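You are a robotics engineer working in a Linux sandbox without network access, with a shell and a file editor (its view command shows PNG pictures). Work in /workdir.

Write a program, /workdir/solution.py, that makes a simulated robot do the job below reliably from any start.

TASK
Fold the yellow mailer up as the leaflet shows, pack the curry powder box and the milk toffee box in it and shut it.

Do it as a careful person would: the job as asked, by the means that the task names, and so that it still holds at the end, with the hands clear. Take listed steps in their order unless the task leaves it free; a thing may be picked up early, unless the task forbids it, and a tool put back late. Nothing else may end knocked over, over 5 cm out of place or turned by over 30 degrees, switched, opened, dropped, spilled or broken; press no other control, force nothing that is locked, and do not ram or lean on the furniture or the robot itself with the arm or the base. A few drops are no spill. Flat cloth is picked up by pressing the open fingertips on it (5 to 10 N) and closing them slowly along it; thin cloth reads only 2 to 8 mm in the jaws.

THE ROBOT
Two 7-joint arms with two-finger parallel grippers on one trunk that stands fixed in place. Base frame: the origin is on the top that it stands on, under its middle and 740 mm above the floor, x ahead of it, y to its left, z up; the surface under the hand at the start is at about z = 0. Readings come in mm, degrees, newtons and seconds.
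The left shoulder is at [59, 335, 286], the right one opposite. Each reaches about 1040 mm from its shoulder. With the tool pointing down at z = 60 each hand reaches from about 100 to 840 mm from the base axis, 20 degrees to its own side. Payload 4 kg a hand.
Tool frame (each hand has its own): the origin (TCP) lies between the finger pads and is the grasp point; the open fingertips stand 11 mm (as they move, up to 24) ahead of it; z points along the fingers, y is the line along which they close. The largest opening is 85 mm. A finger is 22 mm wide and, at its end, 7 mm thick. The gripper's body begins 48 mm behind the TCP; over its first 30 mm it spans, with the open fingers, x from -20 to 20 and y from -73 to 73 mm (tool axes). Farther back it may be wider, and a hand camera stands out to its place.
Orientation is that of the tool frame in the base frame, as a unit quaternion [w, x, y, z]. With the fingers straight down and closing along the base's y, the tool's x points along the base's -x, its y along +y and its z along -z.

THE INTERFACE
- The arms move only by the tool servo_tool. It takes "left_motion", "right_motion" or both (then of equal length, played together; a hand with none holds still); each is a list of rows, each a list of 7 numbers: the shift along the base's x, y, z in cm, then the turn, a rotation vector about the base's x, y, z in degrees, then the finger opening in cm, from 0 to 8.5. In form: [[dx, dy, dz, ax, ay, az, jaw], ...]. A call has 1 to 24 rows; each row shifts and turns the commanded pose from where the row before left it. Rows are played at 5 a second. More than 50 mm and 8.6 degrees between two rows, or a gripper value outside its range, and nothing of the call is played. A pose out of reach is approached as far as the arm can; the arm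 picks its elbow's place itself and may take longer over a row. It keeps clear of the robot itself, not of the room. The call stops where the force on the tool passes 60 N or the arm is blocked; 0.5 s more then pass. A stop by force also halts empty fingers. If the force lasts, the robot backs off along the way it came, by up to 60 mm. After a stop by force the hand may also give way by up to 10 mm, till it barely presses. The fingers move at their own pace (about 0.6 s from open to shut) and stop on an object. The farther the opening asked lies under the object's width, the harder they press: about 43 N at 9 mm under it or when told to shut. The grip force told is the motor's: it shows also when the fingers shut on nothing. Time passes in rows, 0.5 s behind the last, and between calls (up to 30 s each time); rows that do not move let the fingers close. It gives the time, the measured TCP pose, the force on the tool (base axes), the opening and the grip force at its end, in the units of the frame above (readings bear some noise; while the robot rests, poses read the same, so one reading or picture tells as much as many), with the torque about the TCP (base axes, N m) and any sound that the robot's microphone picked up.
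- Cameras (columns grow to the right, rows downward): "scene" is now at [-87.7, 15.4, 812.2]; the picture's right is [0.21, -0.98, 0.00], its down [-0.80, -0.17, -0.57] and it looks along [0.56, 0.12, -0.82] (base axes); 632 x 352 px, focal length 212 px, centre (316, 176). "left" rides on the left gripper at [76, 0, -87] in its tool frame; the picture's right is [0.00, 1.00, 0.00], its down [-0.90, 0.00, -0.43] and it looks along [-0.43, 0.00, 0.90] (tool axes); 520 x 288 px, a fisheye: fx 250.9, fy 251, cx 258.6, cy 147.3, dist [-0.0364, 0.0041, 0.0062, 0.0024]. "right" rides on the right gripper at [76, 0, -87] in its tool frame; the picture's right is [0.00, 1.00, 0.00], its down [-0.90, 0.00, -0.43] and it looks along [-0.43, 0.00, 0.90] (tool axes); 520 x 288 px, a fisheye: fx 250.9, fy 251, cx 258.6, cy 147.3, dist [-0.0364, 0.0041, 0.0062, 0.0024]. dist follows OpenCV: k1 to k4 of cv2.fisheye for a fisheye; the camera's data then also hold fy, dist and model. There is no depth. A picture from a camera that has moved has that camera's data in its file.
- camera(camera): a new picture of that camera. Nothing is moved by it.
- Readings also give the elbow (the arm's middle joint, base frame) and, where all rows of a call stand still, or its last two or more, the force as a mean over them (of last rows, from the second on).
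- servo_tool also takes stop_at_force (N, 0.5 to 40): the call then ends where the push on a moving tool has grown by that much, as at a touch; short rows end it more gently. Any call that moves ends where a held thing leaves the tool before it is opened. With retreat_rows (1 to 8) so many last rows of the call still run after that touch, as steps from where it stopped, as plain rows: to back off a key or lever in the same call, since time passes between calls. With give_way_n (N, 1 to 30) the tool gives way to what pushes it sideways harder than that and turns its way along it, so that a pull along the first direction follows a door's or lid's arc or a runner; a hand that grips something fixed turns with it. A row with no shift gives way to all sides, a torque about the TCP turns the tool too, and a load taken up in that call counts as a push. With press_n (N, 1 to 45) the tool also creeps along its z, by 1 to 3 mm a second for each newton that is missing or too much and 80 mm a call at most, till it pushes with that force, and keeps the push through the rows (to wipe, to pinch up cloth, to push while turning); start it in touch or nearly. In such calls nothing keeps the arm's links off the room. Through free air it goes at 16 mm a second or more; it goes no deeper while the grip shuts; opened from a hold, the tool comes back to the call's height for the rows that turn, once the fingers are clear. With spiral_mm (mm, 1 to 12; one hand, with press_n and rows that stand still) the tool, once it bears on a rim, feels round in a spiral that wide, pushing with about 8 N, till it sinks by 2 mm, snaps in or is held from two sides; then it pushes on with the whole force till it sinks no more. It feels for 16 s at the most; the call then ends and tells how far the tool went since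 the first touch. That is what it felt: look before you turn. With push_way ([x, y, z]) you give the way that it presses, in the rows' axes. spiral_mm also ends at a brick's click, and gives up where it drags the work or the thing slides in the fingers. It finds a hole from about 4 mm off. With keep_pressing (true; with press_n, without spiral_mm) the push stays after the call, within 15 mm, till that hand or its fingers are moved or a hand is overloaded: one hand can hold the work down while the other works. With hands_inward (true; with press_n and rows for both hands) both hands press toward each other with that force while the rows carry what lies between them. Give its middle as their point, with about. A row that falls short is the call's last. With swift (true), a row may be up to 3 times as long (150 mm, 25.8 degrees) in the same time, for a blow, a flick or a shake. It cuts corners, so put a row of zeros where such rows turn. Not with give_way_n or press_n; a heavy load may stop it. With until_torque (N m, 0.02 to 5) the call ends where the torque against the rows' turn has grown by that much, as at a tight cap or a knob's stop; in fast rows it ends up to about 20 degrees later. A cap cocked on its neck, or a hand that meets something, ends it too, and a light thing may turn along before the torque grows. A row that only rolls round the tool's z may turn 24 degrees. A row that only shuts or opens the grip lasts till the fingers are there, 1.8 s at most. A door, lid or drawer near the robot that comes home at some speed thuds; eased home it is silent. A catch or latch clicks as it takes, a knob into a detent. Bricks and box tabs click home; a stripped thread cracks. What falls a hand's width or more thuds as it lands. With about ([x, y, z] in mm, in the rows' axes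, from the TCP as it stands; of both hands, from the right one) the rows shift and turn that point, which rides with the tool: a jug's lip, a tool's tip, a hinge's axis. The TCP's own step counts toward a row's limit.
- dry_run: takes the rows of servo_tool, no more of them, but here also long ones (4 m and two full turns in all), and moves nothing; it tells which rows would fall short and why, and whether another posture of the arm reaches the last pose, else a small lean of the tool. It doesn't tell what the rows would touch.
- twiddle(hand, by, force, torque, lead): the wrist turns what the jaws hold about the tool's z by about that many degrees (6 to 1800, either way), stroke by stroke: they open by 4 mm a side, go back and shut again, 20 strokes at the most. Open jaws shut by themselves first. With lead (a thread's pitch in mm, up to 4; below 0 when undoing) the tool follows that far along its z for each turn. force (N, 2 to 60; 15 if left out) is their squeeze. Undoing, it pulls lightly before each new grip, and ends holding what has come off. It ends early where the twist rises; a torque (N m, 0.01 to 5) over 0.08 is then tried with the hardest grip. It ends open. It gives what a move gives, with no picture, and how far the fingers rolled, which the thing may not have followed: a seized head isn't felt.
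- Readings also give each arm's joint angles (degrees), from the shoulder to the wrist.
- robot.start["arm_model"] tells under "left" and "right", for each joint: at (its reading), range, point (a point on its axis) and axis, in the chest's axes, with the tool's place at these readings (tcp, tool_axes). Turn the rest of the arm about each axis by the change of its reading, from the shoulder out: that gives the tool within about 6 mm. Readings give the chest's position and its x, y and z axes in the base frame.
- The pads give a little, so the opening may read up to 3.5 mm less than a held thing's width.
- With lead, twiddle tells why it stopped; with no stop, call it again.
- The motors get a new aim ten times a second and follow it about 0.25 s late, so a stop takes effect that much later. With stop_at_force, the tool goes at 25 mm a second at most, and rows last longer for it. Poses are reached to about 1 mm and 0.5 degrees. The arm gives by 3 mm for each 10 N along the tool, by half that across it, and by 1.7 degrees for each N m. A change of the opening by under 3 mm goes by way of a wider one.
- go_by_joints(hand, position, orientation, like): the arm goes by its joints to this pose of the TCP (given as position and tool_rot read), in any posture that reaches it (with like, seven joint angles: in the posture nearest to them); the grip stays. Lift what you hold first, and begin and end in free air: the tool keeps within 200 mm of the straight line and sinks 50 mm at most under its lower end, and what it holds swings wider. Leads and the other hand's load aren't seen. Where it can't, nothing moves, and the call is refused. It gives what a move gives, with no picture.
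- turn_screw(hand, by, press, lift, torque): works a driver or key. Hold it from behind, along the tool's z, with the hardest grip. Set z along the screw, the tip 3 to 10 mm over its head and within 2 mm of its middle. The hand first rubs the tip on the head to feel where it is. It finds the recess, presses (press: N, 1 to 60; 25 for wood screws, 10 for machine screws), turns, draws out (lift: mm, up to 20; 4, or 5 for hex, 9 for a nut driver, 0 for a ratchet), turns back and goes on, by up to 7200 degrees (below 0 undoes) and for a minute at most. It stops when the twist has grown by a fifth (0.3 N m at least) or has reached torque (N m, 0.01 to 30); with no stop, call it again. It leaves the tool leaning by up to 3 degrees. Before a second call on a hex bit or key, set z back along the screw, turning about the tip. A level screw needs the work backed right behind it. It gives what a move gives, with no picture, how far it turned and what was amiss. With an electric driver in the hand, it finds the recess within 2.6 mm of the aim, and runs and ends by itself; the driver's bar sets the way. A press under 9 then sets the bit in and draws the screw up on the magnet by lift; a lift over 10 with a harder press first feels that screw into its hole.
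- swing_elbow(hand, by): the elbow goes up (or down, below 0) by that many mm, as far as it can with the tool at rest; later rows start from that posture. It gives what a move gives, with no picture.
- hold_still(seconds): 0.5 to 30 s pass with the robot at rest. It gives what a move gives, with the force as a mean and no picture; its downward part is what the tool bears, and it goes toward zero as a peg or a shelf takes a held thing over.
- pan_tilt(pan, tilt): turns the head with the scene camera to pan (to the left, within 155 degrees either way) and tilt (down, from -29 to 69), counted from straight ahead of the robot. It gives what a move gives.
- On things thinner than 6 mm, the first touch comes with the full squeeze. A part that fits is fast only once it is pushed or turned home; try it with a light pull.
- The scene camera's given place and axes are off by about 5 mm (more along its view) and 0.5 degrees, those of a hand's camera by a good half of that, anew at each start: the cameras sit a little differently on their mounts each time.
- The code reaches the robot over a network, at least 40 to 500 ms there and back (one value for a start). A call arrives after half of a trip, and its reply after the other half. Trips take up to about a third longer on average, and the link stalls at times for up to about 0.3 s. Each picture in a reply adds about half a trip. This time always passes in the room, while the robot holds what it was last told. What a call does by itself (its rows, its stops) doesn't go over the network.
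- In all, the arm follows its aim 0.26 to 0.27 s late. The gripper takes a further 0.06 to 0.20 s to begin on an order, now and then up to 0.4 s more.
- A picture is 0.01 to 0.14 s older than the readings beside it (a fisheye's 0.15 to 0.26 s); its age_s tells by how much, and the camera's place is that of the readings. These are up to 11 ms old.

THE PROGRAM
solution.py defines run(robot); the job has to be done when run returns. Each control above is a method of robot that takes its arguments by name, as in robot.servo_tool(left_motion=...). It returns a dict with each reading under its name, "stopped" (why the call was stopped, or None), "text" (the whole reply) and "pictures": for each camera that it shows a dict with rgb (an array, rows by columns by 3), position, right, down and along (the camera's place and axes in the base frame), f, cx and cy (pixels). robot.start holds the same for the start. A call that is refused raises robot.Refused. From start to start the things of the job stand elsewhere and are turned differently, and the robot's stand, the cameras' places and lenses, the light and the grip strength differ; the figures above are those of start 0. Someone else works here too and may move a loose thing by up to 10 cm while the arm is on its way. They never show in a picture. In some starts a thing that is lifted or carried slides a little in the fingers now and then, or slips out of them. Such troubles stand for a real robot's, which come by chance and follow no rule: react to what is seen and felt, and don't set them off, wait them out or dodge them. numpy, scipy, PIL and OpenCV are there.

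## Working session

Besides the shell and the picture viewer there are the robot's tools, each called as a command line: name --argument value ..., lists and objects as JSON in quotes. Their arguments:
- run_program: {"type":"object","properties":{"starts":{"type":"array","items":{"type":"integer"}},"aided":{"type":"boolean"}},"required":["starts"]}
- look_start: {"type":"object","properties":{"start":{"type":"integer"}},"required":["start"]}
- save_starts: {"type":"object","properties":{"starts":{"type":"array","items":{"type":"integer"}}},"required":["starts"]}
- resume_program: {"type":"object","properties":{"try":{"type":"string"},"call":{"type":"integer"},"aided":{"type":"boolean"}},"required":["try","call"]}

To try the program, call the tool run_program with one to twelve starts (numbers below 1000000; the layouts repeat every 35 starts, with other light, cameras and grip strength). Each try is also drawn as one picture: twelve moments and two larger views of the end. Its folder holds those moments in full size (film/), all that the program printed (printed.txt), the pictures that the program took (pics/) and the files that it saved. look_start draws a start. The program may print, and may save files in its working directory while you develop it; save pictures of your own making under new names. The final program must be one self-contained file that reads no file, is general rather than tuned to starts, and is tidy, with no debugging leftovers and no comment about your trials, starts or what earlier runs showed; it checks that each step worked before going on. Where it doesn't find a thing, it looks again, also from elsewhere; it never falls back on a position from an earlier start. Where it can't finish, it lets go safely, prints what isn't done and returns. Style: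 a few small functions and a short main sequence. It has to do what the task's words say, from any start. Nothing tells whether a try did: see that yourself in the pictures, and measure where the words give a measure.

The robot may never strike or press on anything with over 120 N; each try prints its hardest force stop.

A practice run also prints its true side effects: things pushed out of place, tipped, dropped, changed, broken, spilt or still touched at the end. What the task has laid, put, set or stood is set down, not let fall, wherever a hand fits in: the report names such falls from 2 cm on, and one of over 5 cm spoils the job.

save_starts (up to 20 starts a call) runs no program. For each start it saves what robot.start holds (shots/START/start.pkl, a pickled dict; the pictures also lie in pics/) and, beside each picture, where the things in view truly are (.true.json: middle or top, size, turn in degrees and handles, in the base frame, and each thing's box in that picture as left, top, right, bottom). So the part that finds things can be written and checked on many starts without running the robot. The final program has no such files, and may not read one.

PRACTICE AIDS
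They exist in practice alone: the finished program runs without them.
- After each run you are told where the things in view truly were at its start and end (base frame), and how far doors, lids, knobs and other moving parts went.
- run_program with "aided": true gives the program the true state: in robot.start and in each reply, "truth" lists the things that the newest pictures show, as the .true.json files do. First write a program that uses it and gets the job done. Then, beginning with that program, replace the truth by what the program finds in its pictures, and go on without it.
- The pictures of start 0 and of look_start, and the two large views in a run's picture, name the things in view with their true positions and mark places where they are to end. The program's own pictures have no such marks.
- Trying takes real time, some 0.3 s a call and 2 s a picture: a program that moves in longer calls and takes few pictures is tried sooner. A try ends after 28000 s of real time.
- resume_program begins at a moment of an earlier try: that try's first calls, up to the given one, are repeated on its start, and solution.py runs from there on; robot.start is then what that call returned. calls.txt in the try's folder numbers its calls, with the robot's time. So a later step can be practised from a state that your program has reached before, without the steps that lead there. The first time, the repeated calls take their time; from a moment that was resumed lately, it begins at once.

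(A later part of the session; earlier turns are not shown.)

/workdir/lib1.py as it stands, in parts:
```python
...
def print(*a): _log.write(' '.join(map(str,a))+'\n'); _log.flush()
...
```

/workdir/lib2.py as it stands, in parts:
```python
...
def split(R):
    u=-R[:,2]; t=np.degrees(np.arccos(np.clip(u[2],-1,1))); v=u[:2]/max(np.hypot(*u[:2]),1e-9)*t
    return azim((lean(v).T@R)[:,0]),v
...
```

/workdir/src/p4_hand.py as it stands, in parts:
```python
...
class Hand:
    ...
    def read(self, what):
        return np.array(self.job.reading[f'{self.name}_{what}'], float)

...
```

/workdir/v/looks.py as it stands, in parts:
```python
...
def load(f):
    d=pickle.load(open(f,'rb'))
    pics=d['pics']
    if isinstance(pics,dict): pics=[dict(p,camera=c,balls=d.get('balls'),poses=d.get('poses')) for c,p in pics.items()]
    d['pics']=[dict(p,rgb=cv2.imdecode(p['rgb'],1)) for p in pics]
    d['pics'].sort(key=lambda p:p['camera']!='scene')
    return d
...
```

```bash
cd /workdir; for r in runs/084_start*; do echo $r; awk '/ AT fold ear/{p=1} / AT rais/{p=0} p' $r/log.txt | grep -E "AT |fold_ear|push_ear|>>|^[a-z]" | grep -v click | cut -c1-130 | grep -E "front ear|fe[+-]|>>|^[a-z]" | head -14; done | head -120
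```

```text
runs/084_start0
329 AT fold ear [478 377 -315] ('front ear', 1) left [-30 0 270] [0 -25 270] t=688 cpu=11
350 fold_ear L[61 -36 37] f[1 0 1] | fe+=132 F=82 m[-14 1 -7 0]
351 fold_ear L[58 -17 36] f[1 0 0] | fe+=121
352 fold_ear L[69 -16 89] f[0 0 1] | fe+=69
484 AT fold ear [422 348 -190] ('front ear', -1) left [10 10 0] [-5 -25 -90] t=1098 cpu=12
505 fold_ear L[-59 -35 36] f[-1 1 0] | fe-=160 F=77
506 fold_ear L[-59 -16 36] f[-1 0 -1] | fe-=137
507 fold_ear L[-67 -14 89] f[1 -0 0] | fe-=82
718 AT fold ear [388 337 -240] ('front ear', 1) left [-20 0 180] [0 -25 270] t=1668 cpu=26
740 fold_ear L[60 -36 36] f[2 3 -0] | fe+=172
741 fold_ear L[59 -18 35] f[-1 1 1] | fe+=145
742 fold_ear L[70 -15 89] f[-0 -0 -1] | fe+=89
runs/084_start10
310 AT fold ear [462 400 -305] ('front ear', 1) left [-30 0 270] [5 -25 270] t=639 cpu=19
332 fold_ear L[59 -37 37] f[-1 1 1] | fe+=172 F=80
333 fold_ear L[59 -17 36] f[0 1 0] | fe+=144
334 fold_ear L[69 -18 91] f[0 0 -0] | fe+=89
409 AT fold ear [326 409 -289] ('front ear', -1) right [10 10 0] [-5 -25 -90] t=861 cpu=15
448 fold_ear R[-61 -37 36] f[-0 -0 0] | fe-=160 F=74
449 fold_ear R[-60 -18 37] f[-0 1 -0] | fe-=136
450 fold_ear R[-71 -18 91] f[0 -1 1] | fe-=81
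runs/084_start12
256 AT fold ear [438 411 -313] ('front ear', 1) left [-30 0 270] [0 -25 270] t=560 cpu=12
277 fold_ear L[61 -36 37] f[1 1 1] | fe+=156 m[-5 -0 -1 0]
278 fold_ear L[60 -17 35] f[0 -0 -0] | fe+=134
279 fold_ear L[70 -18 90] f[-0 1 -0] | fe+=82
354 AT fold ear [337 415 -299] ('front ear', -1) right [10 10 0] [-5 -25 -90] t=800 cpu=13
392 fold_ear R[-61 -38 36] f[0 1 1] | fe-=159 F=74 B=67 m[4 0 -0 0]
393 fold_ear R[-60 -18 36] f[-1 0 -0] | fe-=133
394 fold_ear R[-72 -16 89] f[1 1 -0] | fe-=81
runs/084_start13
349 AT fold ear [215 -79 138] ('front ear', 1) left [-20 0 180] [0 -25 270] t=794 cpu=28
366 fold_ear L[60 -37 36] f[0 0 -0] | fe+=166 F=71 m[-4 4 3 0]
367 fold_ear L[60 -17 35] f[-0 1 0] | fe+=138
368 fold_ear L[70 -17 90] f[0 1 -0] | F=74 fe+=85
424 AT fold ear [216 -84 141] ('front ear', -1) left [10 10 0] [-5 -25 -90] t=948 cpu=1
441 fold_ear L[-60 -37 36] f[-1 1 1] | fe-=161
442 fold_ear L[-59 -17 36] f[-0 0 0] | fe-=136
443 fold_ear L[-69 -17 92] f[1 -0 1] | fe-=83
runs/084_start18
328 AT fold ear [205 -106 -220] ('front ear', -1) left [30 0 -90] [-5 -25 -90] t=791 cpu=22
344 fold_ear L[-60 -37 37] f[-0 1 -1] | fe-=164 F=81
345 fold_ear L[-59 -18 36] f[0 -0 0] | fe-=138
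346 fold_ear L[-70 -17 92] f[-0 0 0] | fe-=84
366 AT fold ear [204 -106 -221] ('front ear', 1) left [-20 0 180] [0 -25 270] t=873 cpu=1
388 fold_ear L[60 -37 36] f[1 1 0] | fe+=158 F=75 m[-5 -0 1 0]
389 fold_ear L[60 -16 35] f[1 1 0] | fe+=132
390 fold_ear L[70 -17 91] f[-0 -0 -0] | fe+=81
runs/084_start22
312 AT fold ear [449 403 -284] ('front ear', 1) left [-30 0 225] [0 -25 270] t=687 cpu=22
333 fold_ear L[77 -27 38] f[0 0 -0] | fe+=131 F=80 m[-2 1 0 0]
>> stopped in row 16 (right hand): the force on the tool passed its limit at 60 N (the readings are from after the stop); the comm
folding an ear: the left arm was stopped in row 16 (right hand): the force on the tool passed its limit at 60 N (the readings are 
410 AT fold ear [354 407 -299] ('front ear', -1) right [10 10 0] [-5 -25 -90] t=912 cpu=12
449 fold_ear R[-61 -36 37] f[-1 0 -1] | fe-=154 F=75 m[6 1 0 0]
450 fold_ear R[-60 -18 37] f[0 1 1] | fe-=131
451 fold_ear R[-71 -17 91] f[0 1 -1] | fe-=79
runs/084_start24
344 AT fold ear [218 18 124] ('front ear', 1) left [-30 0 225] [0 -25 270] t=846 cpu=25
361 fold_ear L[81 -36 33] f[30 -3 -0] | fe+=78 F=93 o+=-6 o-=3 m[-22 2 4 2]
363 fold_ear L[68 -17 92] f[-0 0 1] | fe+=42 o-=0 o+=0 m[-26 9 10 0]
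434 AT fold ear [224 -30 148] ('front ear', -1) left [10 10 0] [-5 -25 -90] t=1078 cpu=1
450 fold_ear L[-60 -36 35] f[-1 -0 -1] | fe-=159 F=76
451 fold_ear L[-61 -16 36] f[-1 -0 0] | fe-=134
452 fold_ear L[-70 -19 90] f[-0 0 0] | fe-=83
489 AT fold ear [222 -70 132] ('front ear', 1) left [-20 0 180] [0 -25 270] t=1225 cpu=17
510 fold_ear L[61 -37 37] f[1 2 0] | fe+=166 F=72 m[-2 3 3 0]
511 fold_ear L[61 -16 37] f[0 0 1] | fe+=138
512 fold_ear L[71 -16 93] f[0 0 -1] | F=75 fe+=86
runs/084_start32
413 AT fold ear [215 -98 159] ('front ear', -1) right [10 10 0] [-5 -25 -90] t=911 cpu=13
430 fold_ear R[-60 -37 35] f[0 1 -0] | fe-=168 F=80 m[0 1 -0 0]
431 fold_ear R[-60 -17 35] f[0 1 0] | fe-=140
432 fold_ear R[-69 -17 90] f[1 -0 0] | fe-=86
472 AT fold ear [213 -120 143] ('front ear', 1) left [-20 0 180] [0 -25 270] t=1041 cpu=9
493 fold_ear L[86 -39 33] f[31 -7 3] | fe+=90 F=93 o-=4 m[-14 -2 1 3]
495 fold_ear L[70 -16 92] f[0 -0 0] | F=84 fe+=59 o-=0 m[-26 3 5 0]
567 AT fold ear [232 -100 14] ('front ear', 1) right [-20 10 180] [0 -25 270] t=1270 cpu=0
587 fold_ear R[59 -37 36] f[1 1 -0] | fe+=158 be-=88 F=75 m[-5 0 -0 0]
588 fold_ear R[59 -16 36] f[0 1 0] | fe+=132
589 fold_ear R[70 -17 91] f[0 -0 0] | fe+=81
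runs/084_start4
313 AT fold ear [450 402 -303] ('front ear', 1) left [-30 0 270] [5 -25 270] t=726 cpu=22
335 fold_ear L[86 -38 42] f[35 -4 -2] | fe+=96 F=93 o-=6 m[-4 -2 -4 5]
337 fold_ear L[68 -15 64] f[1 -0 3] | F=87 fe+=58 o-=0 L=11 m[-8 6 -0 0]
>> stopped in row 2 (right hand): the force on the tool passed its limit at 60 N (the readings are from after the stop); the comma
folding an ear: the left arm was stopped in row 2 (right hand): the force on the tool passed its limit at 60 N (the readings are f
374 AT fold ear [406 443 -288] ('front ear', 1) left [-30 0 225] [0 -25 270] t=874 cpu=22
395 fold_ear L[60 -36 36] f[1 1 0] | fe+=170 F=81 B=81
396 fold_ear L[60 -17 36] f[0 0 -0] | fe+=142
397 fold_ear L[72 -17 91] f[0 1 -0] | fe+=88
471 AT fold ear [332 385 -287] ('front ear', -1) right [10 10 0] [-5 -25 -90] t=1111 cpu=15
509 fold_ear R[-61 -36 36] f[-1 -0 1] | fe-=161 F=76
510 fold_ear R[-61 -18 35] f[-0 0 -0] | fe-=137
511 fold_ear R[-73 -17 89] f[-0 -0 -1] | fe-=83
runs/084_start5
291 AT fold ear [469 380 -287] ('front ear', 1) left [-30 0 225] [0 -25 270] t=616 cpu=18
312 fold_ear L[61 -37 36] f[0 0 1] | fe+=159 F=81 m[-4 -1 -0 0]
313 fold_ear L[62 -18 36] f[1 1 0] | fe+=134
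314 fold_ear L[72 -17 89] f[-0 0 -0] | fe+=81
388 AT fold ear [312 385 -287] ('front ear', -1) right [10 10 0] [-5 -25 -90] t=839 cpu=17
427 fold_ear R[-60 -36 36] f[-0 1 0] | fe-=160 F=76
428 fold_ear R[-60 -18 36] f[-1 1 0] | fe-=137
429 fold_ear R[-67 -18 92] f[0 -1 -0] | fe-=82
runs/084_start7
273 AT fold ear [458 399 -313] ('front ear', 1) left [-30 0 270] [0 -25 270] t=596 cpu=10
294 fold_ear L[84 -42 43] f[34 -7 0] | fe+=96 F=93 B=84 o-=6 m[-9 1 -3 5]
296 fold_ear L[70 -16 58] f[2 -1 4] | fe+=58 F=90 o-=0 m[-17 7 -1 0]
>> stopped in row 2 (right hand): the force on the tool passed its limit at 60 N (the readings are from after the stop); the comma
folding an ear: the left arm was stopped in row 2 (right hand): the force on the tool passed its limit at 60 N (the readings are f
332 AT fold ear [404 433 -299] ('front ear', 1) left [-30 0 270] [5 -25 270] t=766 cpu=22
353 fold_ear L[59 -38 37] f[0 0 0] | fe+=172 F=81
354 fold_ear L[57 -18 36] f[1 1 0] | fe+=145
355 fold_ear L[67 -18 91] f[-0 1 0] | fe+=89
430 AT fold ear [307 426 -298] ('front ear', -1) right [10 10 0] [-5 -25 -90] t=991 cpu=11
469 fold_ear R[-60 -37 36] f[-0 0 1] | fe-=161 F=74 m[2 0 -1 0]
470 fold_ear R[-60 -19 37] f[-1 1 0] | fe-=136
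471 fold_ear R[-71 -18 93] f[1 -0 0] | fe-=83
698 AT fold ear [325 386 -296] ('front ear', -1) right [20 0 0] [0 -25 -90] t=1630 cpu=15
```

```bash
cd /workdir; cat > v/tail.py <<'E'
import sys,glob,pickle,re,numpy as np
for run in sorted(glob.glob('/workdir/runs/08[246]_start*')):
    log=open(run+'/log.txt').read().split('\n')
    ats=[(int(l.split()[0]),' '.join(l.split()[2:4])) for l in log if re.match(r'\d+ AT (pack|bend|shut|pres)',l)]
    looks=sorted((int(f[-8:-4]),f) for f in glob.glob(run+'/look*.pkl'))
    out=[]
    for n,name in ats:
        S=pickle.load(open(f'{run}/state{n:03d}.pkl','rb')); f=S['folds']
        lk=[x for x in looks if x[0]<=n][-1]; t=pickle.load(open(lk[1],'rb'))['tfolds']
        g=lambda k:t.get(k,np.nan)
        s=f"{name[:4]}{name[5:6] if name[:4]=='bend' else ''} B{f['back']:.0f}/{g('back'):.0f} L{f['lid']:.0f}/{g('lid'):.0f}"
        if name[:4] in('shut',): s+=f" T{f['tuck']:.0f}/{g('tuck'):.0f} w{f['wing',1]:.0f}/{g(('wing',1)):.0f},{f['wing',-1]:.0f}/{g(('wing',-1)):.0f}"
        out.append(s)
    if out: print(run[14:], ' | '.join(out))
E
python v/tail.py
```

```text
082_start0 pack B85/85 L8/8 | pack B85/85 L6/7 | pack B85/85 L7/7 | pack B85/84 L7/8
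082_start1 pack B87/87 L0/0 | pack B87/87 L0/0 | bendw B87/87 L-0/0 | bendw B84/nan L1/1 | bendf B83/84 L2/0 | bendw B83/83 L-0/-1 | shut B83/84 L-1/-2 T42/43 w94/93,93/92
082_start10 pack B86/86 L1/2 | pack B86/86 L1/2 | pack B86/86 L1/2 | pack B86/86 L1/2
082_start12 pack B87/86 L0/1 | pack B87/86 L0/1 | pack B87/86 L0/1 | pack B87/86 L0/1
082_start24 pack B89/88 L-2/-1 | pack B89/nan L-2/-1
082_start25 pack B86/nan L5/5 | pack B86/nan L4/4 | pack B85/nan L4/5 | bendw B85/nan L4/4 | bendw B91/91 L6/5 | bendw B89/89 L6/6 | bendf B89/88 L5/6 | bendf B82/83 L18/16 | shut B83/83 L1/1 T43/43 w93/92,89/89
082_start5 pack B87/86 L0/2 | pack B87/86 L0/2 | pack B87/86 L1/2 | pack B87/86 L1/2
084_start0 pack B84/83 L8/9 | pack B84/83 L8/8 | bendw B84/83 L8/8 | bendw B83/83 L12/12 | bendw B84/83 L9/9 | bendf B82/83 L10/8 | shut B84/83 L1/1 T43/43 w92/91,94/93 | pres B91/91 L81/81 | pres B91/91 L81/81 | pres B91/91 L81/81
084_start10 pack B87/86 L1/2 | pack B87/86 L1/2 | bendw B87/86 L1/2 | bendw B85/nan L0/1 | bendf B84/84 L1/1 | shut B83/84 L-1/-2 T43/44 w90/90,94/93 | pres B91/91 L77/77
084_start12 pack B85/85 L5/6 | pack B85/85 L5/5 | bendw B85/85 L5/6 | bendw B83/84 L6/6 | bendf B82/nan L8/5 | shut B83/nan L2/2 T43/43 w95/94,92/91
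084_start13 pack B87/nan L-0/-0 | pack B87/nan L0/0 | bendw B87/nan L-1/-0 | bendw B84/84 L-2/-1 | bendf B83/83 L-0/-0 | shut B84/83 L-4/-2 T45/45 w94/93,90/89
084_start18 pack B87/86 L2/2 | pack B87/86 L2/2 | bendw B87/86 L1/2 | bendw B85/84 L1/1 | bendf B84/84 L0/1 | shut B84/84 L-2/-2 T43/43 w94/93,91/92
084_start22 pack B86/nan L4/4 | pack B86/nan L4/4 | bendw B85/nan L4/4 | bendw B84/84 L4/5 | bendf B83/84 L6/5 | shut B84/83 L-1/0 T44/43 w94/92,91/90 | shut B91/91 L54/53 T41/42 w94/92,91/90
084_start24 pack B86/86 L2/1 | pack B86/86 L1/0 | bendw B86/86 L1/0 | bendw B84/84 L-0/-0 | bendf B84/83 L-1/-0 | shut B83/83 L-1/-2 T43/43 w92/91,92/93
084_start32 pack B86/nan L-1/-1 | pack B87/86 L-2/-1 | bendw B86/86 L-1/-1 | bendw B84/84 L-2/-2 | bendf B82/84 L-0/-2 | shut B83/83 L-2/-2 T43/43 w93/92,91/91
084_start4 pack B85/nan L5/6 | pack B84/nan L6/6 | bendw B84/nan L6/6 | bendw B91/91 L12/10 | bendw B85/84 L6/6 | bendf B83/84 L9/6 | shut B85/84 L1/2 T43/43 w93/91,87/86 | shut B91/91 L54/54 T42/41 w93/91,87/88 | shut B91/91 L55/54 T41/41 w94/91,86/88
084_start5 pack B87/nan L-1/-2 | pack B87/nan L-2/-1 | bendw B86/nan L-0/-1 | bendw B85/nan L-3/-2 | bendw B90/91 L7/4 | bendf B83/84 L2/-0 | shut B83/83 L-1/-2 T43/43 w86/85,89/88
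084_start7 pack B87/nan L-1/-1 | pack B87/nan L-1/-1 | bendw B86/nan L-1/-1 | bendw B84/nan L-2/-2 | bendf B84/84 L-1/-2 | shut B84/83 L-3/-2 T43/42 w92/91,91/90
084_start8 pack B87/nan L0/0 | pack B87/nan L1/0 | bendw B87/nan L1/1 | bendw B86/nan L-1/0 | bendf B84/84 L1/0 | shut B84/84 L-2/-2 T42/42 w93/91,92/91
086_start0 pack B84/84 L13/11 | pack B83/84 L11/10 | bendw B83/84 L11/10
086_start11 pack B87/nan L-2/-2 | pack B87/nan L-2/-2 | bendw B87/nan L-2/-2 | bendw B85/nan L-3/-2 | bendf B83/nan L-1/-2 | shut B84/84 L-2/-1 T44/44 w94/92,91/90
086_start19 pack B85/84 L13/13 | pack B84/84 L11/12 | pack B84/84 L12/12
086_start2 pack B86/nan L5/6 | pack B85/nan L6/5 | bendw B86/nan L4/5 | bendw B83/83 L10/9 | bendw B84/nan L5/5 | bendf B83/nan L6/5 | shut B84/83 L-1/0 T43/44 w94/92,94/93 | shut B91/90 L-1/1 T62/58 w93/92,84/84 | shut B90/90 L3/2 T58/59 w93/92,84/84
086_start22 pack B87/nan L2/2 | pack B86/nan L3/3 | bendw B86/nan L2/3 | bendw B84/nan L1/2 | bendf B82/84 L3/2 | bendf B82/83 L16/16
086_start25 pack B87/nan L3/3 | pack B86/86 L3/3 | bendw B86/85 L2/3 | bendw B84/84 L2/3 | bendf B83/84 L3/2 | shut B84/83 L-1/-1 T43/43 w95/94,90/90
086_start4 pack B86/86 L-1/-0 | pack B86/86 L-1/-1 | bendw B86/86 L-1/-0 | bendw B84/nan L-2/-1 | bendw B91/91 L4/4 | bendf B83/85 L2/-1 | shut B84/nan L-2/-2 T44/44 w88/88,87/85 | pres B90/91 L72/71
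```

```bash
cd /workdir; for r in 084_start0 084_start4 084_start5 086_start2 086_start4 086_start0 086_start11; do echo "== $r"; awk '/ AT bend wing/{p=1} / AT (bend flap|shut)/{p=0} p' runs/$r/log.txt | grep -E "AT |bend_wing|pinch_front|>>|^[a-z]|w[+-]=.*m\[" | grep -v LOOK | cut -c1-125; done
```

```text
== 084_start0
1006 AT bend wing [485 324 -271] 1 left [-15 0 180] [-7 19 30] t=2324 cpu=17
1015 pinch_front R[-47 -50 40] f[-2 -0 1] j2.6 |
1025 bend_wing L[59 28 92] f[8 -3 6] | w+=130 t+=94 i-=98 i+=85 L=18 m[-11 5 5 0]
1026 bend_wing L[54 36 96] f[17 -2 14] | w+=133 t+=91 L=21 i+=89 m[-11 6 6 2]
1028 bend_wing L[103 37 89] f[-0 0 0] | w+=76 L=12 m[-2 1 -0 1]
1029 bend_wing L[120 38 171] f[0 0 0] |
1052 pinch_front L[0 -52 30] f[-0 -0 -0] j2.9 |
1065 AT bend wing [442 362 -271] 1 left [-25 0 180] [-7 14 30] t=2478 cpu=18
1074 pinch_front R[-45 -50 39] f[-0 -0 1] j2.6 |
1085 bend_wing L[54 29 87] f[0 -1 -0] | w+=142 L=7
1086 bend_wing L[46 38 88] f[1 -2 -0] | w+=159
1088 bend_wing L[105 34 88] f[0 -0 0] | w+=92
1089 bend_wing L[121 35 168] f[1 -0 0] |
1112 pinch_front L[-1 -52 29] f[0 -1 0] j3.0 |
1125 AT bend wing [402 367 -421] -1 left [5 0 0] [2 19 180] t=2637 cpu=19
1134 pinch_front R[46 -52 40] f[1 0 0] j2.5 | m[2 -0 0 0]
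1148 bend_wing L[-55 29 89] f[-3 -1 0] | w-=142 t-=88 t+=89 i+=91 i-=92 m[4 1 -1 0]
1149 bend_wing L[-47 39 90] f[-1 -1 -1] | w-=164 L=4 m[1 -1 -1 0]
1151 bend_wing L[-104 33 87] f[-0 0 0] | w-=94 L=8
1152 bend_wing L[-122 32 169] f[0 -0 0] |
1175 pinch_front L[0 -53 30] f[1 0 1] j2.7 |
== 084_start4
1008 AT bend wing [359 269 -135] -1 left [25 0 0] [7 19 150] t=2434 cpu=15
1018 pinch_front R[45 -50 40] f[-0 -0 0] j2.8 | m[0 1 -0 0]
1028 bend_wing L[-83 31 107] f[-38 4 30] | w-=36 t+=90 t-=96 i-=85 m[11 -7 0 5]
1029 bend_wing L[-69 40 101] f[-29 4 18] | w-=44 m[34 1 -10 1]
1031 bend_wing L[-103 35 90] f[-0 -0 0] | w-=23 L=11 m[14 -3 0 1]
1032 bend_wing L[-119 35 170] f[-0 -0 -0] | B=91
1062 pinch_front R[-1 -52 31] f[0 -0 -0] j3.0 | t-=93 m[0 -1 -0 1]
1075 AT bend wing [311 215 -150] -1 left [25 0 0] [2 14 180] t=2642 cpu=31
1080 pinch_front R[44 -51 39] f[0 -1 -0] j3.5 |
1090 bend_wing L[-55 19 84] f[-2 0 1] | w-=147 L=6
1091 bend_wing L[-47 26 85] f[-1 -0 -0] | w-=150 B=85
1093 bend_wing L[-105 24 86] f[0 0 0] | w-=86
1094 bend_wing L[-119 24 166] f[-0 -0 -0] |
1124 pinch_front R[-0 -51 30] f[-0 -1 1] j2.7 | m[1 -0 0 0]
1137 AT bend wing [355 273 0] 1 left [-5 0 180] [-2 19 0] t=2835 cpu=18
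1142 pinch_front R[-46 -53 40] f[-0 1 0] j2.9 | m[-1 -2 -0 0]
1152 bend_wing L[55 31 90] f[3 -1 1] | w+=142 m[-3 3 1 0]
1153 bend_wing L[48 38 89] f[1 -2 -0] | w+=158 L=3
1155 bend_wing L[104 34 90] f[1 -0 -0] | w+=91 L=6 m[-1 1 0 0]
1156 bend_wing L[118 34 169] f[0 0 0] |
1179 pinch_front L[-0 -52 30] f[0 -1 -1] j2.9 |
== 084_start5
913 AT bend wing [372 282 -136] -1 left [25 0 0] [2 19 150] t=2016 cpu=27
923 pinch_front R[47 -52 41] f[1 -1 -0] j2.8 |
934 bend_wing L[-55 30 92] f[-1 -1 -0] | w-=148
935 bend_wing L[-46 37 92] f[-1 -1 0] | w-=154
937 bend_wing L[-105 37 91] f[0 -0 0] | w-=88 i+=90
938 bend_wing L[-119 36 171] f[1 -1 1] | B=84
963 pinch_front L[0 -52 31] f[-0 -0 1] j2.7 |
976 AT bend wing [374 304 -1] 1 left [-5 0 180] [-2 24 30] t=2199 cpu=27
985 pinch_front R[-45 -52 41] f[-0 -0 1] j2.6 |
995 bend_wing L[67 37 102] f[21 5 14] | w+=51 t-=91 m[-23 1 4 3]
996 bend_wing L[60 43 101] f[21 6 15] | w+=56 m[-36 6 10 2]
998 bend_wing L[104 39 92] f[-0 0 -0] | w+=30 m[-11 -3 0 1]
999 bend_wing L[118 40 174] f[-0 1 -0] | B=91 L=5
1022 pinch_front L[1 -52 29] f[-0 0 0] j2.6 | m[0 -0 0 0]
1035 AT bend wing [402 265 -1] 1 left [-5 0 180] [-2 14 0] t=2364 cpu=30
1045 pinch_front R[-44 -52 39] f[-0 0 0] j2.8 |
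1055 bend_wing L[55 22 87] f[1 -1 0] | w+=145 L=0
1056 bend_wing L[48 30 88] f[2 -1 -1] | w+=148
1058 bend_wing L[103 26 87] f[0 -0 -0] | w+=85
1059 bend_wing L[117 26 170] f[0 -0 1] | B=84
1082 pinch_front L[-1 -51 30] f[-0 1 0] j2.9 | m[0 0 -0 0]
== 086_start2
1162 AT bend wing [398 281 222] -1 left [25 0 0] [7 19 150] t=2487 cpu=10
1172 pinch_front R[46 -51 39] f[3 1 0] j2.9 |
1182 bend_wing L[-63 28 94] f[-11 -1 7] | w-=130 i-=90 L=12 m[8 4 -3 1]
1183 bend_wing L[-58 36 97] f[-14 -2 12] | L=18
1185 bend_wing L[-104 33 89] f[0 -0 0] | w-=75 m[2 -0 0 1]
1186 bend_wing L[-119 34 169] f[1 1 -2] | L=9
1210 pinch_front L[1 -51 30] f[1 1 1] j2.9 |
1223 AT bend wing [459 319 281] -1 left [15 0 0] [7 14 150] t=2644 cpu=15
1232 pinch_front R[45 -52 41] f[-2 1 0] j2.9 |
1244 bend_wing L[-55 30 89] f[-1 -1 0] | w-=142 L=3 m[3 -1 -0 0]
1245 bend_wing L[-47 39 88] f[-1 -1 0] | w-=160
1247 bend_wing L[-105 35 89] f[-0 0 -0] | w-=93
1248 bend_wing L[-119 35 169] f[-0 0 -1] |
1271 pinch_front L[0 -52 30] f[0 -1 2] j2.7 | m[0 0 0 0]
1284 AT bend wing [443 320 355] 1 left [-5 0 180] [-2 19 30] t=2793 cpu=12
1293 pinch_front R[-44 -51 40] f[2 1 1] j3.0 | m[-1 0 -0 0]
1303 bend_wing L[56 32 91] f[2 -1 0] | w+=151 m[-5 1 2 0]
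1304 bend_wing L[48 40 90] f[1 -1 0] | w+=161 m[-2 -0 1 0]
1306 bend_wing L[104 36 90] f[-1 0 0] | w+=93
1307 bend_wing L[118 37 169] f[0 0 -1] |
1330 pinch_front L[1 -51 30] f[0 -0 1] j2.8 | m[-0 0 -0 0]
== 086_start4
985 AT bend wing [357 319 -333] 1 left [-15 0 180] [-2 19 60] t=2339 cpu=15
994 pinch_front R[-43 -52 41] f[0 -0 -0] j2.5 | m[-0 -1 0 0]
1004 bend_wing L[55 31 93] f[1 -2 1] | w+=149 m[-3 3 1 0]
1005 bend_wing L[47 39 92] f[1 -0 1] | w+=153 B=84
1007 bend_wing L[104 37 92] f[-1 0 -0] | w+=88 m[-1 1 -0 0]
1008 bend_wing L[119 38 171] f[-0 0 -0] |
1031 pinch_front L[1 -52 30] f[-0 -0 0] j2.8 | m[-1 -1 0 0]
1045 AT bend wing [358 378 -423] -1 left [5 0 0] [2 24 150] t=2504 cpu=13
1054 pinch_front R[45 -52 39] f[1 -1 -1] j2.6 |
1068 bend_wing L[-71 44 103] f[-27 7 18] | w-=56 t-=95 i-=85 m[17 8 -7 4]
1069 bend_wing L[-59 54 105] f[-26 9 17] | w-=68 m[28 18 -15 5]
1070 grip L[-58 53 103] f[-24 9 15] | w-=73 m[30 15 -16 4]
1071 bend_wing L[-104 39 92] f[-0 -1 0] | w-=39 m[1 -1 -0 3]
1072 bend_wing L[-120 40 174] f[-1 0 -0] | B=91 L=4
1095 pinch_front L[-0 -51 29] f[-1 0 2] j2.8 |
1109 AT bend wing [501 295 -423] -1 left [5 0 0] [2 14 180] t=2681 cpu=15
1118 pinch_front R[45 -50 41] f[1 -0 0] j3.2 | m[-2 2 -0 0]
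1132 bend_wing L[-57 21 88] f[-1 -1 1] | w-=141 L=-3
1133 bend_wing L[-48 29 88] f[-1 0 0] | w-=149
1135 bend_wing L[-104 25 87] f[0 1 1] | w-=86
1136 bend_wing L[-119 25 168] f[0 -0 -1] | B=85
1160 pinch_front L[1 -52 30] f[1 -1 0] j2.7 |
== 086_start0
1100 AT bend wing [409 298 -139] -1 left [25 0 0] [7 14 150] t=2519 cpu=24
1110 pinch_front R[45 -53 42] f[1 -1 0] j2.8 | m[1 -1 -0 0]
1120 bend_wing L[-89 28 97] f[-34 3 16] | w-=33 t-=96 i-=85 L=28 m[18 -3 -2 0]
1121 bend_wing L[-88 31 103] f[-3 -0 1] | w-=36 L=24 m[21 1 -2 1]
>> stopped in row 3 (left hand): the arm was blocked; the commanded pose is now the measured one
bending a wing: the left arm was stopped in row 3 (left hand): the arm was blocked; the commanded pose is now the measured on
1122 grip R[61 -54 43] f[-1 0 0] j27.0 | w-=31 i+=90 t-=94 m[25 -1 0 0]
1124 let_go R[61 -55 86] f[0 0 -0] j27.0 | w-=27 L=21 m[28 4 3 0]
1131 travel L[-15 -54 187][-19 -26 -100] | w-=17 L=15 m[45 -11 20 0]
bending a wing: there is no place on the table with room for the hands
bending a wing: there is no place on the table with room for the hands
== 086_start11
922 AT bend wing [396 282 -139] -1 left [25 0 0] [2 19 180] t=2053 cpu=19
932 pinch_front R[46 -51 39] f[1 0 -0] j2.8 |
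942 bend_wing L[-55 32 92] f[-2 -1 0] | w-=151 L=-3 i-=89 m[0 3 -1 0]
943 bend_wing L[-47 39 91] f[-1 -1 -0] | w-=155
945 bend_wing L[-103 35 92] f[-1 -1 -1] | w-=91
946 bend_wing L[-119 35 171] f[0 -1 -1] | B=84
970 pinch_front L[-0 -51 30] f[0 0 0] j3.2 |
984 AT bend wing [395 283 -4] 1 left [-5 0 180] [-2 24 30] t=2222 cpu=16
994 pinch_front R[-44 -51 41] f[1 0 0] j3.0 |
1004 bend_wing L[55 34 93] f[1 -1 -0] | w+=150 m[-2 2 2 0]
1005 bend_wing L[48 42 92] f[1 -1 -1] | w+=160 m[0 1 1 0]
1007 bend_wing L[104 40 92] f[-0 -1 -1] | w+=92
1008 bend_wing L[120 39 173] f[-1 0 0] |
1031 pinch_front L[-0 -52 30] f[-0 -0 0] j2.8 |
```

```bash
cd /workdir; cat > v/wings.py <<'E'
import glob,re,pickle
rows=[]
for run in sorted(glob.glob('/workdir/runs/08[1-6]_start*')):
    log=open(run+'/log.txt').read().split('\n')
    for i,l in enumerate(log):
        m=re.match(r'(\d+) AT bend wing \[.*?\] (-?1) (\w+) \[.*?\] \[(.*?)\]',l)
        if m:
            f=pickle.load(open(f'{run}/state{int(m[1]):03d}.pkl','rb'))['folds']; s=int(m[2]); lx,ly,c=map(float,m[4].split())
            b=[x for x in log[i+1:i+25] if ' bend_wing ' in x][:2]
            if not b: continue
            rows.append((c if s>0 else 180-c, lx*s, ly, f['back']+f['lid'], run[14:], f['back'], f['top',s], f['inner',s], f['wing',s], b[0][b[0].index('f['):][:60]))
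for r in sorted(rows): print('cam%3.0f lean%3.0f,%3.0f BL%3.0f %-12s B%2.0f t%2.0f i%2.0f w%3.0f %s'%r)
E
python v/wings.py
```

```text
cam  0 lean -7, 14 BL 86 081_start4   B83 t82 i97 w 73 f[-1 -1 0] | w-=147 L=-4
cam  0 lean -7, 19 BL 93 081_start4   B90 t82 i97 w 32 f[-5 -2 1] | w-=144 L=8 m[2 1 -2 1]
cam  0 lean -2, 14 BL 96 086_start4   B91 t82 i97 w 40 f[-1 -1 1] | w-=141 L=-3
cam  0 lean -2, 14 BL 96 084_start5   B90 t82 i97 w 31 f[1 -1 0] | w+=145 L=0
cam  0 lean -2, 14 BL102 084_start4   B91 t82 i97 w 23 f[-2 0 1] | w-=147 L=6
cam  0 lean -2, 19 BL 84 084_start8   B86 t82 i97 w -1 f[1 -1 0] | w+=150 t+=90 L=-1 m[-3 2 1 0]
cam  0 lean -2, 19 BL 85 086_start11  B87 t82 i97 w -6 f[-2 -1 0] | w-=151 L=-3 i-=89 m[0 3 -1 0]
cam  0 lean -2, 19 BL 91 084_start4   B85 t82 i97 w  1 f[3 -1 1] | w+=142 m[-3 3 1 0]
cam  0 lean -2, 19 BL 93 084_start0   B84 t82 i97 w -2 f[-3 -1 0] | w-=142 t-=88 t+=89 i+=91 i-=92 m[4 1 -1 0]
cam  0 lean -2, 19 BL 95 082_start25  B89 t82 i97 w  1 f[2 -2 1] | w+=149
cam  0 lean -2, 19 BL 96 081_start4   B88 t82 i97 w  1 f[1 -2 1] | w+=145 L=4
cam  0 lean  3, 19 BL 84 084_start24  B84 t82 i97 w -0 f[-2 -1 -0] | w-=143 t+=88 i+=91 i-=91 m[2 1 -1 0]
cam 30 lean -7, 14 BL 83 082_start1   B83 t82 i97 w 79 f[1 -1 -0] | w+=142
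cam 30 lean -7, 14 BL 93 086_start2   B83 t82 i97 w 76 f[-1 -1 0] | w-=142 L=3 m[3 -1 -0 0]
cam 30 lean -7, 14 BL 94 086_start0   B83 t82 i97 w -7 f[-34 3 16] | w-=33 t-=96 i-=85 L=28 m[18 -3 -2 0]
cam 30 lean -7, 14 BL 95 084_start0   B83 t82 i97 w 77 f[0 -1 -0] | w+=142 L=7
cam 30 lean -7, 19 BL 82 081_start12  B84 t82 i97 w  0 f[0 -0 0] | w+=147 L=-3
cam 30 lean -7, 19 BL 83 081_start25  B85 t82 i97 w 72 f[-1 -0 -0] | w-=144
cam 30 lean -7, 19 BL 83 081_start25  B84 t82 i97 w  0 f[1 -1 -0] | w+=151 B=88 w-=72 m[-2 2 1 1]
cam 30 lean -7, 19 BL 83 081_start3   B84 t82 i97 w  0 f[1 -1 -1] | w+=143 L=-2
cam 30 lean -7, 19 BL 86 081_start12  B88 t82 i97 w -4 f[-2 -1 -0] | w-=148 B=90
cam 30 lean -7, 19 BL 87 081_start25  B87 t82 i97 w-14 f[-1 -2 1] | w-=146 B=91
cam 30 lean -7, 19 BL 87 081_start3   B87 t82 i97 w-14 f[-1 -0 -1] | w-=150 L=-1
cam 30 lean -7, 19 BL 87 082_start1   B87 t82 i97 w -2 f[1 -2 0] | w+=150 B=90 m[-3 2 0 0]
cam 30 lean -7, 19 BL 88 084_start10  B87 t82 i97 w -1 f[1 0 -0] | w+=149 L=-0 m[-3 2 1 0]
cam 30 lean -7, 19 BL 88 086_start22  B86 t82 i97 w -3 f[-1 -1 -0] | w-=150 m[3 3 -1 0]
cam 30 lean -7, 19 BL 89 086_start25  B86 t82 i97 w -7 f[-1 -1 0] | w-=151 L=1 B=90 m[1 3 -1 0]
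cam 30 lean -7, 19 BL 89 081_start4   B85 t82 i97 w -0 f[-30 5 18] | w-=36 t-=95 i-=85 L=28 m[20 -5 -3 3]
cam 30 lean -7, 19 BL 89 084_start22  B85 t82 i97 w -1 f[-12 0 8] | w-=122 L=11 m[9 7 -4 2]
cam 30 lean -7, 19 BL 90 082_start25  B85 t82 i97 w -8 f[-36 5 22] | w-=40 F=91 t-=95 m[14 -4 -2 3]
cam 30 lean -7, 19 BL 90 084_start12  B83 t82 i97 w  1 f[-2 -1 1] | w-=146 i+=90 m[5 5 -1 0]
cam 30 lean -7, 19 BL 90 084_start4   B84 t82 i97 w -5 f[-38 4 30] | w-=36 t+=90 t-=96 i-=85 m[11 -7 0 5]
cam 30 lean -7, 19 BL 90 086_start2   B86 t82 i97 w -3 f[-11 -1 7] | w-=130 i-=90 L=12 m[8 4 -3 1]
cam 30 lean -7, 19 BL 90 084_start12  B85 t82 i97 w -1 f[14 -2 12] | w+=126 L=13 m[-6 7 4 2]
cam 30 lean -7, 19 BL 91 084_start0   B84 t82 i97 w -1 f[8 -3 6] | w+=130 t+=94 i-=98 i+=85 L=18 m[-11 5 5 0]
cam 30 lean -7, 19 BL 97 082_start25  B91 t82 i97 w 25 f[-0 -2 -0] | w-=144
cam 30 lean -2, 19 BL 85 084_start18  B85 t82 i97 w -0 f[2 -1 -0] | w+=146
cam 30 lean -2, 19 BL 86 084_start13  B87 t88 i92 w -1 f[-2 -0 0] | w-=150 i-=91 B=89 m[1 1 -1 0]
cam 30 lean -2, 19 BL 86 084_start5   B86 t82 i97 w -1 f[-1 -1 -0] | w-=148
cam 30 lean -2, 19 BL 87 086_start25  B84 t82 i97 w  0 f[1 -0 -0] | w+=147 i-=88 i+=91 m[-0 1 1 0]
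cam 30 lean -2, 19 BL 87 084_start8   B87 t82 i97 w -1 f[-2 -1 0] | w-=150 i-=88
cam 30 lean -2, 19 BL 88 084_start18  B87 t82 i97 w -1 f[-1 -1 -0] | w-=150 t-=92 i+=88 B=89 m[1 1 -0 0]
cam 30 lean -2, 19 BL 89 086_start2   B84 t82 i97 w  0 f[2 -1 0] | w+=151 m[-5 1 2 0]
cam 30 lean -2, 19 BL 89 084_start22  B84 t82 i97 w  1 f[1 -1 0] | w+=147 t+=89
cam 30 lean -2, 24 BL 82 086_start11  B85 t82 i97 w  1 f[1 -1 -0] | w+=150 m[-2 2 2 0]
cam 30 lean -2, 24 BL 82 084_start32  B84 t82 i97 w  0 f[1 -1 1] | w+=145
cam 30 lean -2, 24 BL 82 084_start7   B84 t82 i97 w  1 f[2 -1 -0] | w+=150 m[-4 3 2 0]
cam 30 lean -2, 24 BL 82 084_start5   B85 t82 i97 w  0 f[21 5 14] | w+=51 t-=91 m[-23 1 4 3]
cam 30 lean -2, 24 BL 82 084_start13  B84 t82 i97 w -0 f[2 -1 0] | w+=146
cam 30 lean -2, 24 BL 83 086_start4   B84 t82 i97 w-10 f[-27 7 18] | w-=56 t-=95 i-=85 m[17 8 -7 4]
cam 30 lean -2, 24 BL 87 084_start24  B86 t82 i97 w -0 f[1 -2 2] | w+=150 B=90 m[-0 3 2 0]
cam 60 lean -2, 19 BL 85 084_start7   B86 t82 i97 w -4 f[-2 0 0] | w-=152 m[1 2 -1 0]
cam 60 lean -2, 19 BL 85 084_start32  B86 t82 i97 w -1 f[-2 -1 1] | w-=153 B=90 m[2 2 -1 0]
cam 60 lean -2, 19 BL 85 086_start4   B86 t82 i97 w -2 f[1 -2 1] | w+=149 m[-3 3 1 0]
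cam 60 lean -2, 19 BL 85 086_start22  B84 t82 i97 w  0 f[0 -1 0] | w+=142 t+=80 i-=90 m[-3 -1 1 0]
cam 60 lean -2, 19 BL 85 084_start10  B85 t82 i97 w -7 f[-1 -1 1] | w-=148 t+=91 m[0 -0 -1 0]
cam 60 lean -2, 19 BL 85 082_start1   B84 t82 i97 w  1 f[-3 -1 0] | w-=147 m[1 -0 -1 0]
```

```bash
cd /workdir; cat v/rt.py v/st.py v/sub.py; grep -h -c refused runs/08[46]_*/log.txt | tr '\n' ' '; grep refused runs/08[246]_*/log.txt | cut -c1-140 | uniq -c | head -20; ls runs/086_start23 | head -20; sed -n 628,640p runs/086_start23/calls.txt | cut -c1-200
```

```text
import sys; sys.path.insert(0,'..')
import pickle,glob,time,numpy as np, builtins as b
import solution as so
from solution import *
class J: pass
def mk(run,n):
    S=pickle.load(open(f'../runs/{run}/state{n:03d}.pkl','rb')); j=J(); j.room=Room(*S['room']); j.place=S['place']; j.folds=S['folds']; j.goods={g:S['goods'][g.name] for g in GOODS if g.name in S['goods']}
    j.hands={}
    for h in HANDS:
        H=Hand.__new__(Hand); H.job=j; H.name=h; H.loaded=False; H.busy=False; H.balls=lambda h=h: PARKED[h]; j.hands[h]=H
    return j
if __name__=='__main__':
    j=mk(sys.argv[1],int(sys.argv[2])); good=list(j.goods)[0]
    cost,hand,pose=best_pick(j,good,j.goods[good],True); hand.loaded=True
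    c,ways=arrange(j.room,pack_layout(good,j.folds)[0],hand.name,j.place)
    start=pose+12*UP; start[6]=good.width-12; goal=placed(j.place,ways[0][0]); goal[6]=start[6]
    joints=posture(hand.name,start[None])[0]; b.print(start,goal,c,joints,posture(hand.name,goal[None]))
    sl=hand.route_slacks(330)
    for m in (20,35,50):
        knots,short=find_route(hand.name,joints,np.array([start,goal]),sl,m); b.print(short); b.print(knots)
        way=np.concatenate([np.linspace(a,c,6) for a,c in zip(knots,knots[1:])])[None]
        ce=balls_on(hand.name,*limbs(hand.name,way),np.full((18,1),start[6])); b.print(ce[0,:,0].T); b.print(sl(ce)[:,0])
import sys; sys.path.insert(0,'..')
import pickle,glob,time,numpy as np, builtins as b
from solution import *
run=sys.argv[1]; fs=sorted(glob.glob(f'../runs/{run}/state*'),key=lambda f:int(f.split('state')[1][:-4])); last=None
for f in fs:
    S=pickle.load(open(f,'rb')); goods={g:S['goods'][g.name] for g in GOODS if g.name in S['goods']}
    step=next_step(S['folds'],goods)
    if step is None or (step.name,*step.parts)==last: continue
    last=(step.name,*step.parts); room=Room(*S['room']); t=time.time()
    try: st=find_station(room,S['place'],S['folds'],{p:step.layout(p,S['folds']) for p in step.parts},HANDS,[])
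    except Trouble as e: b.print(S['n'],step.name,e); continue
    c=arrange(room,step.layout(st.part,S['folds'])[0],st.worker,st.place)[0]
    b.print(S['n'],step.name,S['place'],'->',st.place,'%.0f own %.0f'%(st.cost,c),st.part if not isinstance(st.part,Good) else '',st.worker,'%.0fs'%(time.time()-t),flush=True)
def sub(f,a,b,n=1):
    f='/workdir/src/'+f; s=open(f).read(); assert s.count(a)>=1,(f,a); open(f,'w').write(s.replace(a,b,n))
0 0 0 0 0 0 0 0 1 0 1 0 1 0 0 0 0 0 1 0 0 0 15 0      15 runs/082_start15/log.txt:refused go_by_joints it found no way there; nothing moved
     15 runs/082_start18/log.txt:refused go_by_joints it found no way there; nothing moved
      1 runs/084_start4/log.txt:refused go_by_joints it found no way there; nothing moved
      1 runs/084_start7/log.txt:refused go_by_joints it found no way there; nothing moved
      1 runs/086_start0/log.txt:refused go_by_joints it found no way there; nothing moved
      1 runs/086_start23/log.txt:refused go_by_joints it found no way there; nothing moved
     15 runs/086_start33/log.txt:refused go_by_joints it found no way there; nothing moved
calls.txt
film.png
good032.pkl
good417.pkl
good619.pkl
good632.pkl
good636.pkl
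log.txt
look0028.pkl
look0061.pkl
look0107.pkl
look0132.pkl
look0147.pkl
look0206.pkl
look0227.pkl
look0240.pkl
look0267.pkl
look0290.pkl
look0308.pkl
look0333.pkl
628 1359.8 s servo_tool
629 1362.2 s go_by_joints
630 1363.1 s go_by_joints
631 1364.1 s go_by_joints
632 1364.2 s camera
633 1367.6 s go_by_joints
634 1369.4 s go_by_joints
635 1373.5 s go_by_joints
636 1373.5 s camera
637 1377.6 s go_by_joints
638 1378.4 s go_by_joints
639 1380.2 s servo_tool
640 1382.2 s servo_tool
```

```bash
cd /workdir; grep -n -B3 -A3 "short by" runs/086_start2/log.txt | cut -c1-150 | sed -n '1,12p;60,75p'; grep -c "short by" runs/08[46]_*/log.txt | grep -v ":0"; awk '/ AT shut/{p=1} p' runs/086_start2/log.txt | cut -c1-130 | head -50
```

```text
202-622 touch L[35 -7 7] f[0 0 1] |
203-630 LOOK [414 300 32] F=88 B=71 L=12 fe+=85 be+=88 fe-=87 be-=-12 | v1 s0.85 0s e(-0.9,-1.0,0.2)
204-637 push_ear R[-102 34 25] f[-1 0 -0] | be-=78 B=83
205:>> right hand out of reach, approached as far as the arm can: row 15 (row 15: joint 7 at its end (1 is at the shoulder); short by 4.0 mm and 3.0 d
206-638 push_ear R[-102 35 25] f[0 -0 -1] |
207:>> right hand out of reach, approached as far as the arm can: row 1 (row 1: joint 7 at its end (1 is at the shoulder); short by 5.0 mm and 4.0 deg
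208-639 push_ear R[-102 35 25] f[-1 1 -0] |
209:>> right hand out of reach, approached as far as the arm can: row 1 (row 1: joint 7 at its end (1 is at the shoulder); short by 5.0 mm and 4.0 deg
210-640 push_ear R[-102 35 25] f[-1 -0 -0] |
211:>> right hand out of reach, approached as far as the arm can: row 1 (row 1: joint 7 at its end (1 is at the shoulder); short by 5.0 mm and 4.0 deg
212-641 push_ear R[-102 35 25] f[-1 0 -1] |
213:>> right hand out of reach, approached as far as the arm can: row 1 (row 1: joint 7 at its end (1 is at the shoulder); short by 5.0 mm and 4.0 deg
261:>> right hand out of reach, approached as far as the arm can: row 1 (row 1: joint 7 at its end (1 is at the shoulder); short by 5.0 mm and 4.0 deg
262-666 push_ear R[-102 35 25] f[-0 -0 0] |
263:>> right hand out of reach, approached as far as the arm can: row 1 (row 1: joint 7 at its end (1 is at the shoulder); short by 5.0 mm and 4.0 deg
264-667 push_ear R[-102 35 25] f[-1 -1 -1] |
265:>> right hand out of reach, approached as far as the arm can: row 1 (row 1: joint 7 at its end (1 is at the shoulder); short by 5.0 mm and 4.0 deg
266-668 push_ear R[-102 35 25] f[-1 1 0] |
267:>> right hand out of reach, approached as far as the arm can: row 1 (row 1: joint 7 at its end (1 is at the shoulder); short by 5.0 mm and 4.0 deg
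268-669 push_ear R[-102 35 25] f[0 1 -0] |
269:>> right hand out of reach, approached as far as the arm can: row 1 (row 1: joint 7 at its end (1 is at the shoulder); short by 5.0 mm and 4.0 deg
270-670 push_ear R[-102 35 25] f[-1 -0 -0] |
271:>> right hand out of reach, approached as far as the arm can: row 1 (row 1: joint 7 at its end (1 is at the shoulder); short by 5.0 mm and 4.0 deg
272-671 push_ear R[-102 35 25] f[-1 -1 1] |
273:>> right hand out of reach, approached as far as the arm can: row 1 (row 1: joint 7 at its end (1 is at the shoulder); short by 6.0 mm and 4.0 deg
274-folding an ear: the right hand fell short: joint 7 at its end (1 is at the shoulder)
275-672 let_go L[38 -9 6] f[3 1 16] | be-=69 m[5 -2 0 0]
276-673 let_go L[35 -9 80] f[0 1 -0] | be-=54 m[17 -3 4 0]
runs/086_start0/log.txt:1
runs/086_start2/log.txt:36
1406 AT shut lid [536 299 414] 1 left [-30 30 90] [0 50 0] [0 0 0] [0 -15 225] t=3085 cpu=13
1416 shut_lid R[0 64 14] f[-0 0 -0] |
1422 nudge_goods L[36 -16 29] f[-1 0 0] |
1423 touch L[35 -16 26] f[-0 1 -1] |
1425 nudge_goods L[34 -1 23] f[1 -2 4] |
1426 nudge_goods L[34 -0 32] f[-1 0 0] |
1427 nudge_goods L[34 -16 89] f[-0 -0 0] |
1428 nudge_goods L[-33 -16 31] f[1 -0 -0] |
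1429 touch L[-34 -15 26] f[-0 -0 -0] |
1431 nudge_goods L[-33 0 23] f[-0 -2 2] | w-=84
1432 nudge_goods L[-33 1 32] f[-1 -1 0] |
1433 nudge_goods L[-35 -17 90] f[0 0 0] |
1439 LOOK [536 299 414] F=91 B=83 T=44 fe+=90 be+=90 w+=94 o+=89 t+=82 i+=97 fe-=90 be-=90 w-=94 o-=89 t-=82 i-=97 | v1 s0.73 0s e
1445 shut_lid L[1 -3 117] f[0 1 2] j44.0 | T=120 B=91 L=24 i-=86 t-=93 m[-2 -5 -0 0]
shutting the lid: the lid jammed
1446 let_go R[0 64 20] f[0 -1 -1] |
1447 let_go R[-1 64 84] f[0 -0 0] |
1453 travel L[1 -15 175][0 -13 -30] j42.9 | T=75 L=7 m[-8 -21 -13 0]
1454 grip L[1 -17 186] f[0 -0 -0] | T=72
1462 LOOK [549 281 401] F=91 B=92 L=6 T=72 fe+=90 be+=90 w+=94 o+=89 t+=82 i+=97 fe-=90 be-=90 w-=84 o-=89 t-=82 i-=97 | v2 s0.83 
1466 travel L[-1 -50 79][-0 0 0] j50.2 | L=-2 T=65
1467 pinch_front L[0 -51 29] f[-0 -0 -0] j2.9 | L=2
1468 slide L[27 -46 30] f[1 -1 0] j2.9 | m[-1 -2 30 1]
1470 slide L[-0 -52 84] f[-1 0 -1] j50.3 | T=55 m[-2 -2 -0 0]
1471 travel L[-131 -143 382][4 16 -66] j50.3 | T=58
1479 LOOK [551 280 431] F=91 B=91 T=62 fe+=90 be+=90 w+=93 o+=89 t+=82 i+=97 fe-=90 be-=90 w-=84 o-=89 t-=82 i-=97 | v2 s0.76 1s e
1479 AT shut lid [551 280 431] 1 left [-20 40 90] [0 30 0] [0 0 0] [0 -20 270] t=3263 cpu=37
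1489 shut_lid R[0 64 14] f[0 -0 -0] |
1495 nudge_goods L[36 -16 30] f[-0 -1 -1] |
1496 touch L[36 -16 25] f[-0 1 2] |
1498 nudge_goods L[36 -2 25] f[-1 -1 3] | m[-2 3 1 0]
1499 nudge_goods L[36 0 33] f[1 0 0] |
1500 nudge_goods L[35 -16 89] f[-0 -0 -0] |
1501 nudge_goods L[-35 -16 30] f[0 0 -0] |
1502 touch L[-35 -16 24] f[-0 0 1] |
1504 nudge_goods L[-34 -3 23] f[-0 -3 4] |
1505 nudge_goods L[-34 -1 31] f[-0 -1 1] |
1506 nudge_goods L[-37 -15 90] f[-0 -1 -0] |
1512 LOOK [549 281 431] F=90 B=91 T=59 fe+=90 be+=90 w+=93 o+=89 t+=82 i+=97 fe-=90 be-=90 w-=85 o-=89 t-=82 i-=97 | v1 s0.84 0s e
1518 shut_lid L[0 -4 117] f[1 -0 2] j43.2 | T=123 L=23 m[-2 -8 1 0]
shutting the lid: the lid jammed
1519 let_go R[0 61 21] f[-1 1 0] |
1520 let_go R[-2 62 85] f[0 0 -0] |
1528 travel L[0 -17 138][0 -13 -30] j43.2 | T=114 L=12 m[-5 -29 -22 0]
1529 grip L[1 -19 149] f[0 1 0] | T=74 L=7
1537 LOOK [575 268 409] F=90 B=88 L=14 T=35 fe+=90 be+=90 w+=90 o+=89 t+=82 i+=97 fe-=90 be-=90 w-=82 o-=89 t-=82 i-=97 | v2 s0.69
1541 travel L[-0 -52 78][-0 0 -0] j50.5 | L=-2 T=65
1542 pinch_front L[1 -51 30] f[-0 0 -0] j3.0 | L=2
1543 slide L[11 -29 31] f[-0 1 -0] j3.0 | m[-16 14 30 0]
1545 slide L[-1 -49 85] f[-0 -1 -0] j50.0 | L=-0 T=53 m[-3 1 -0 0]
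```

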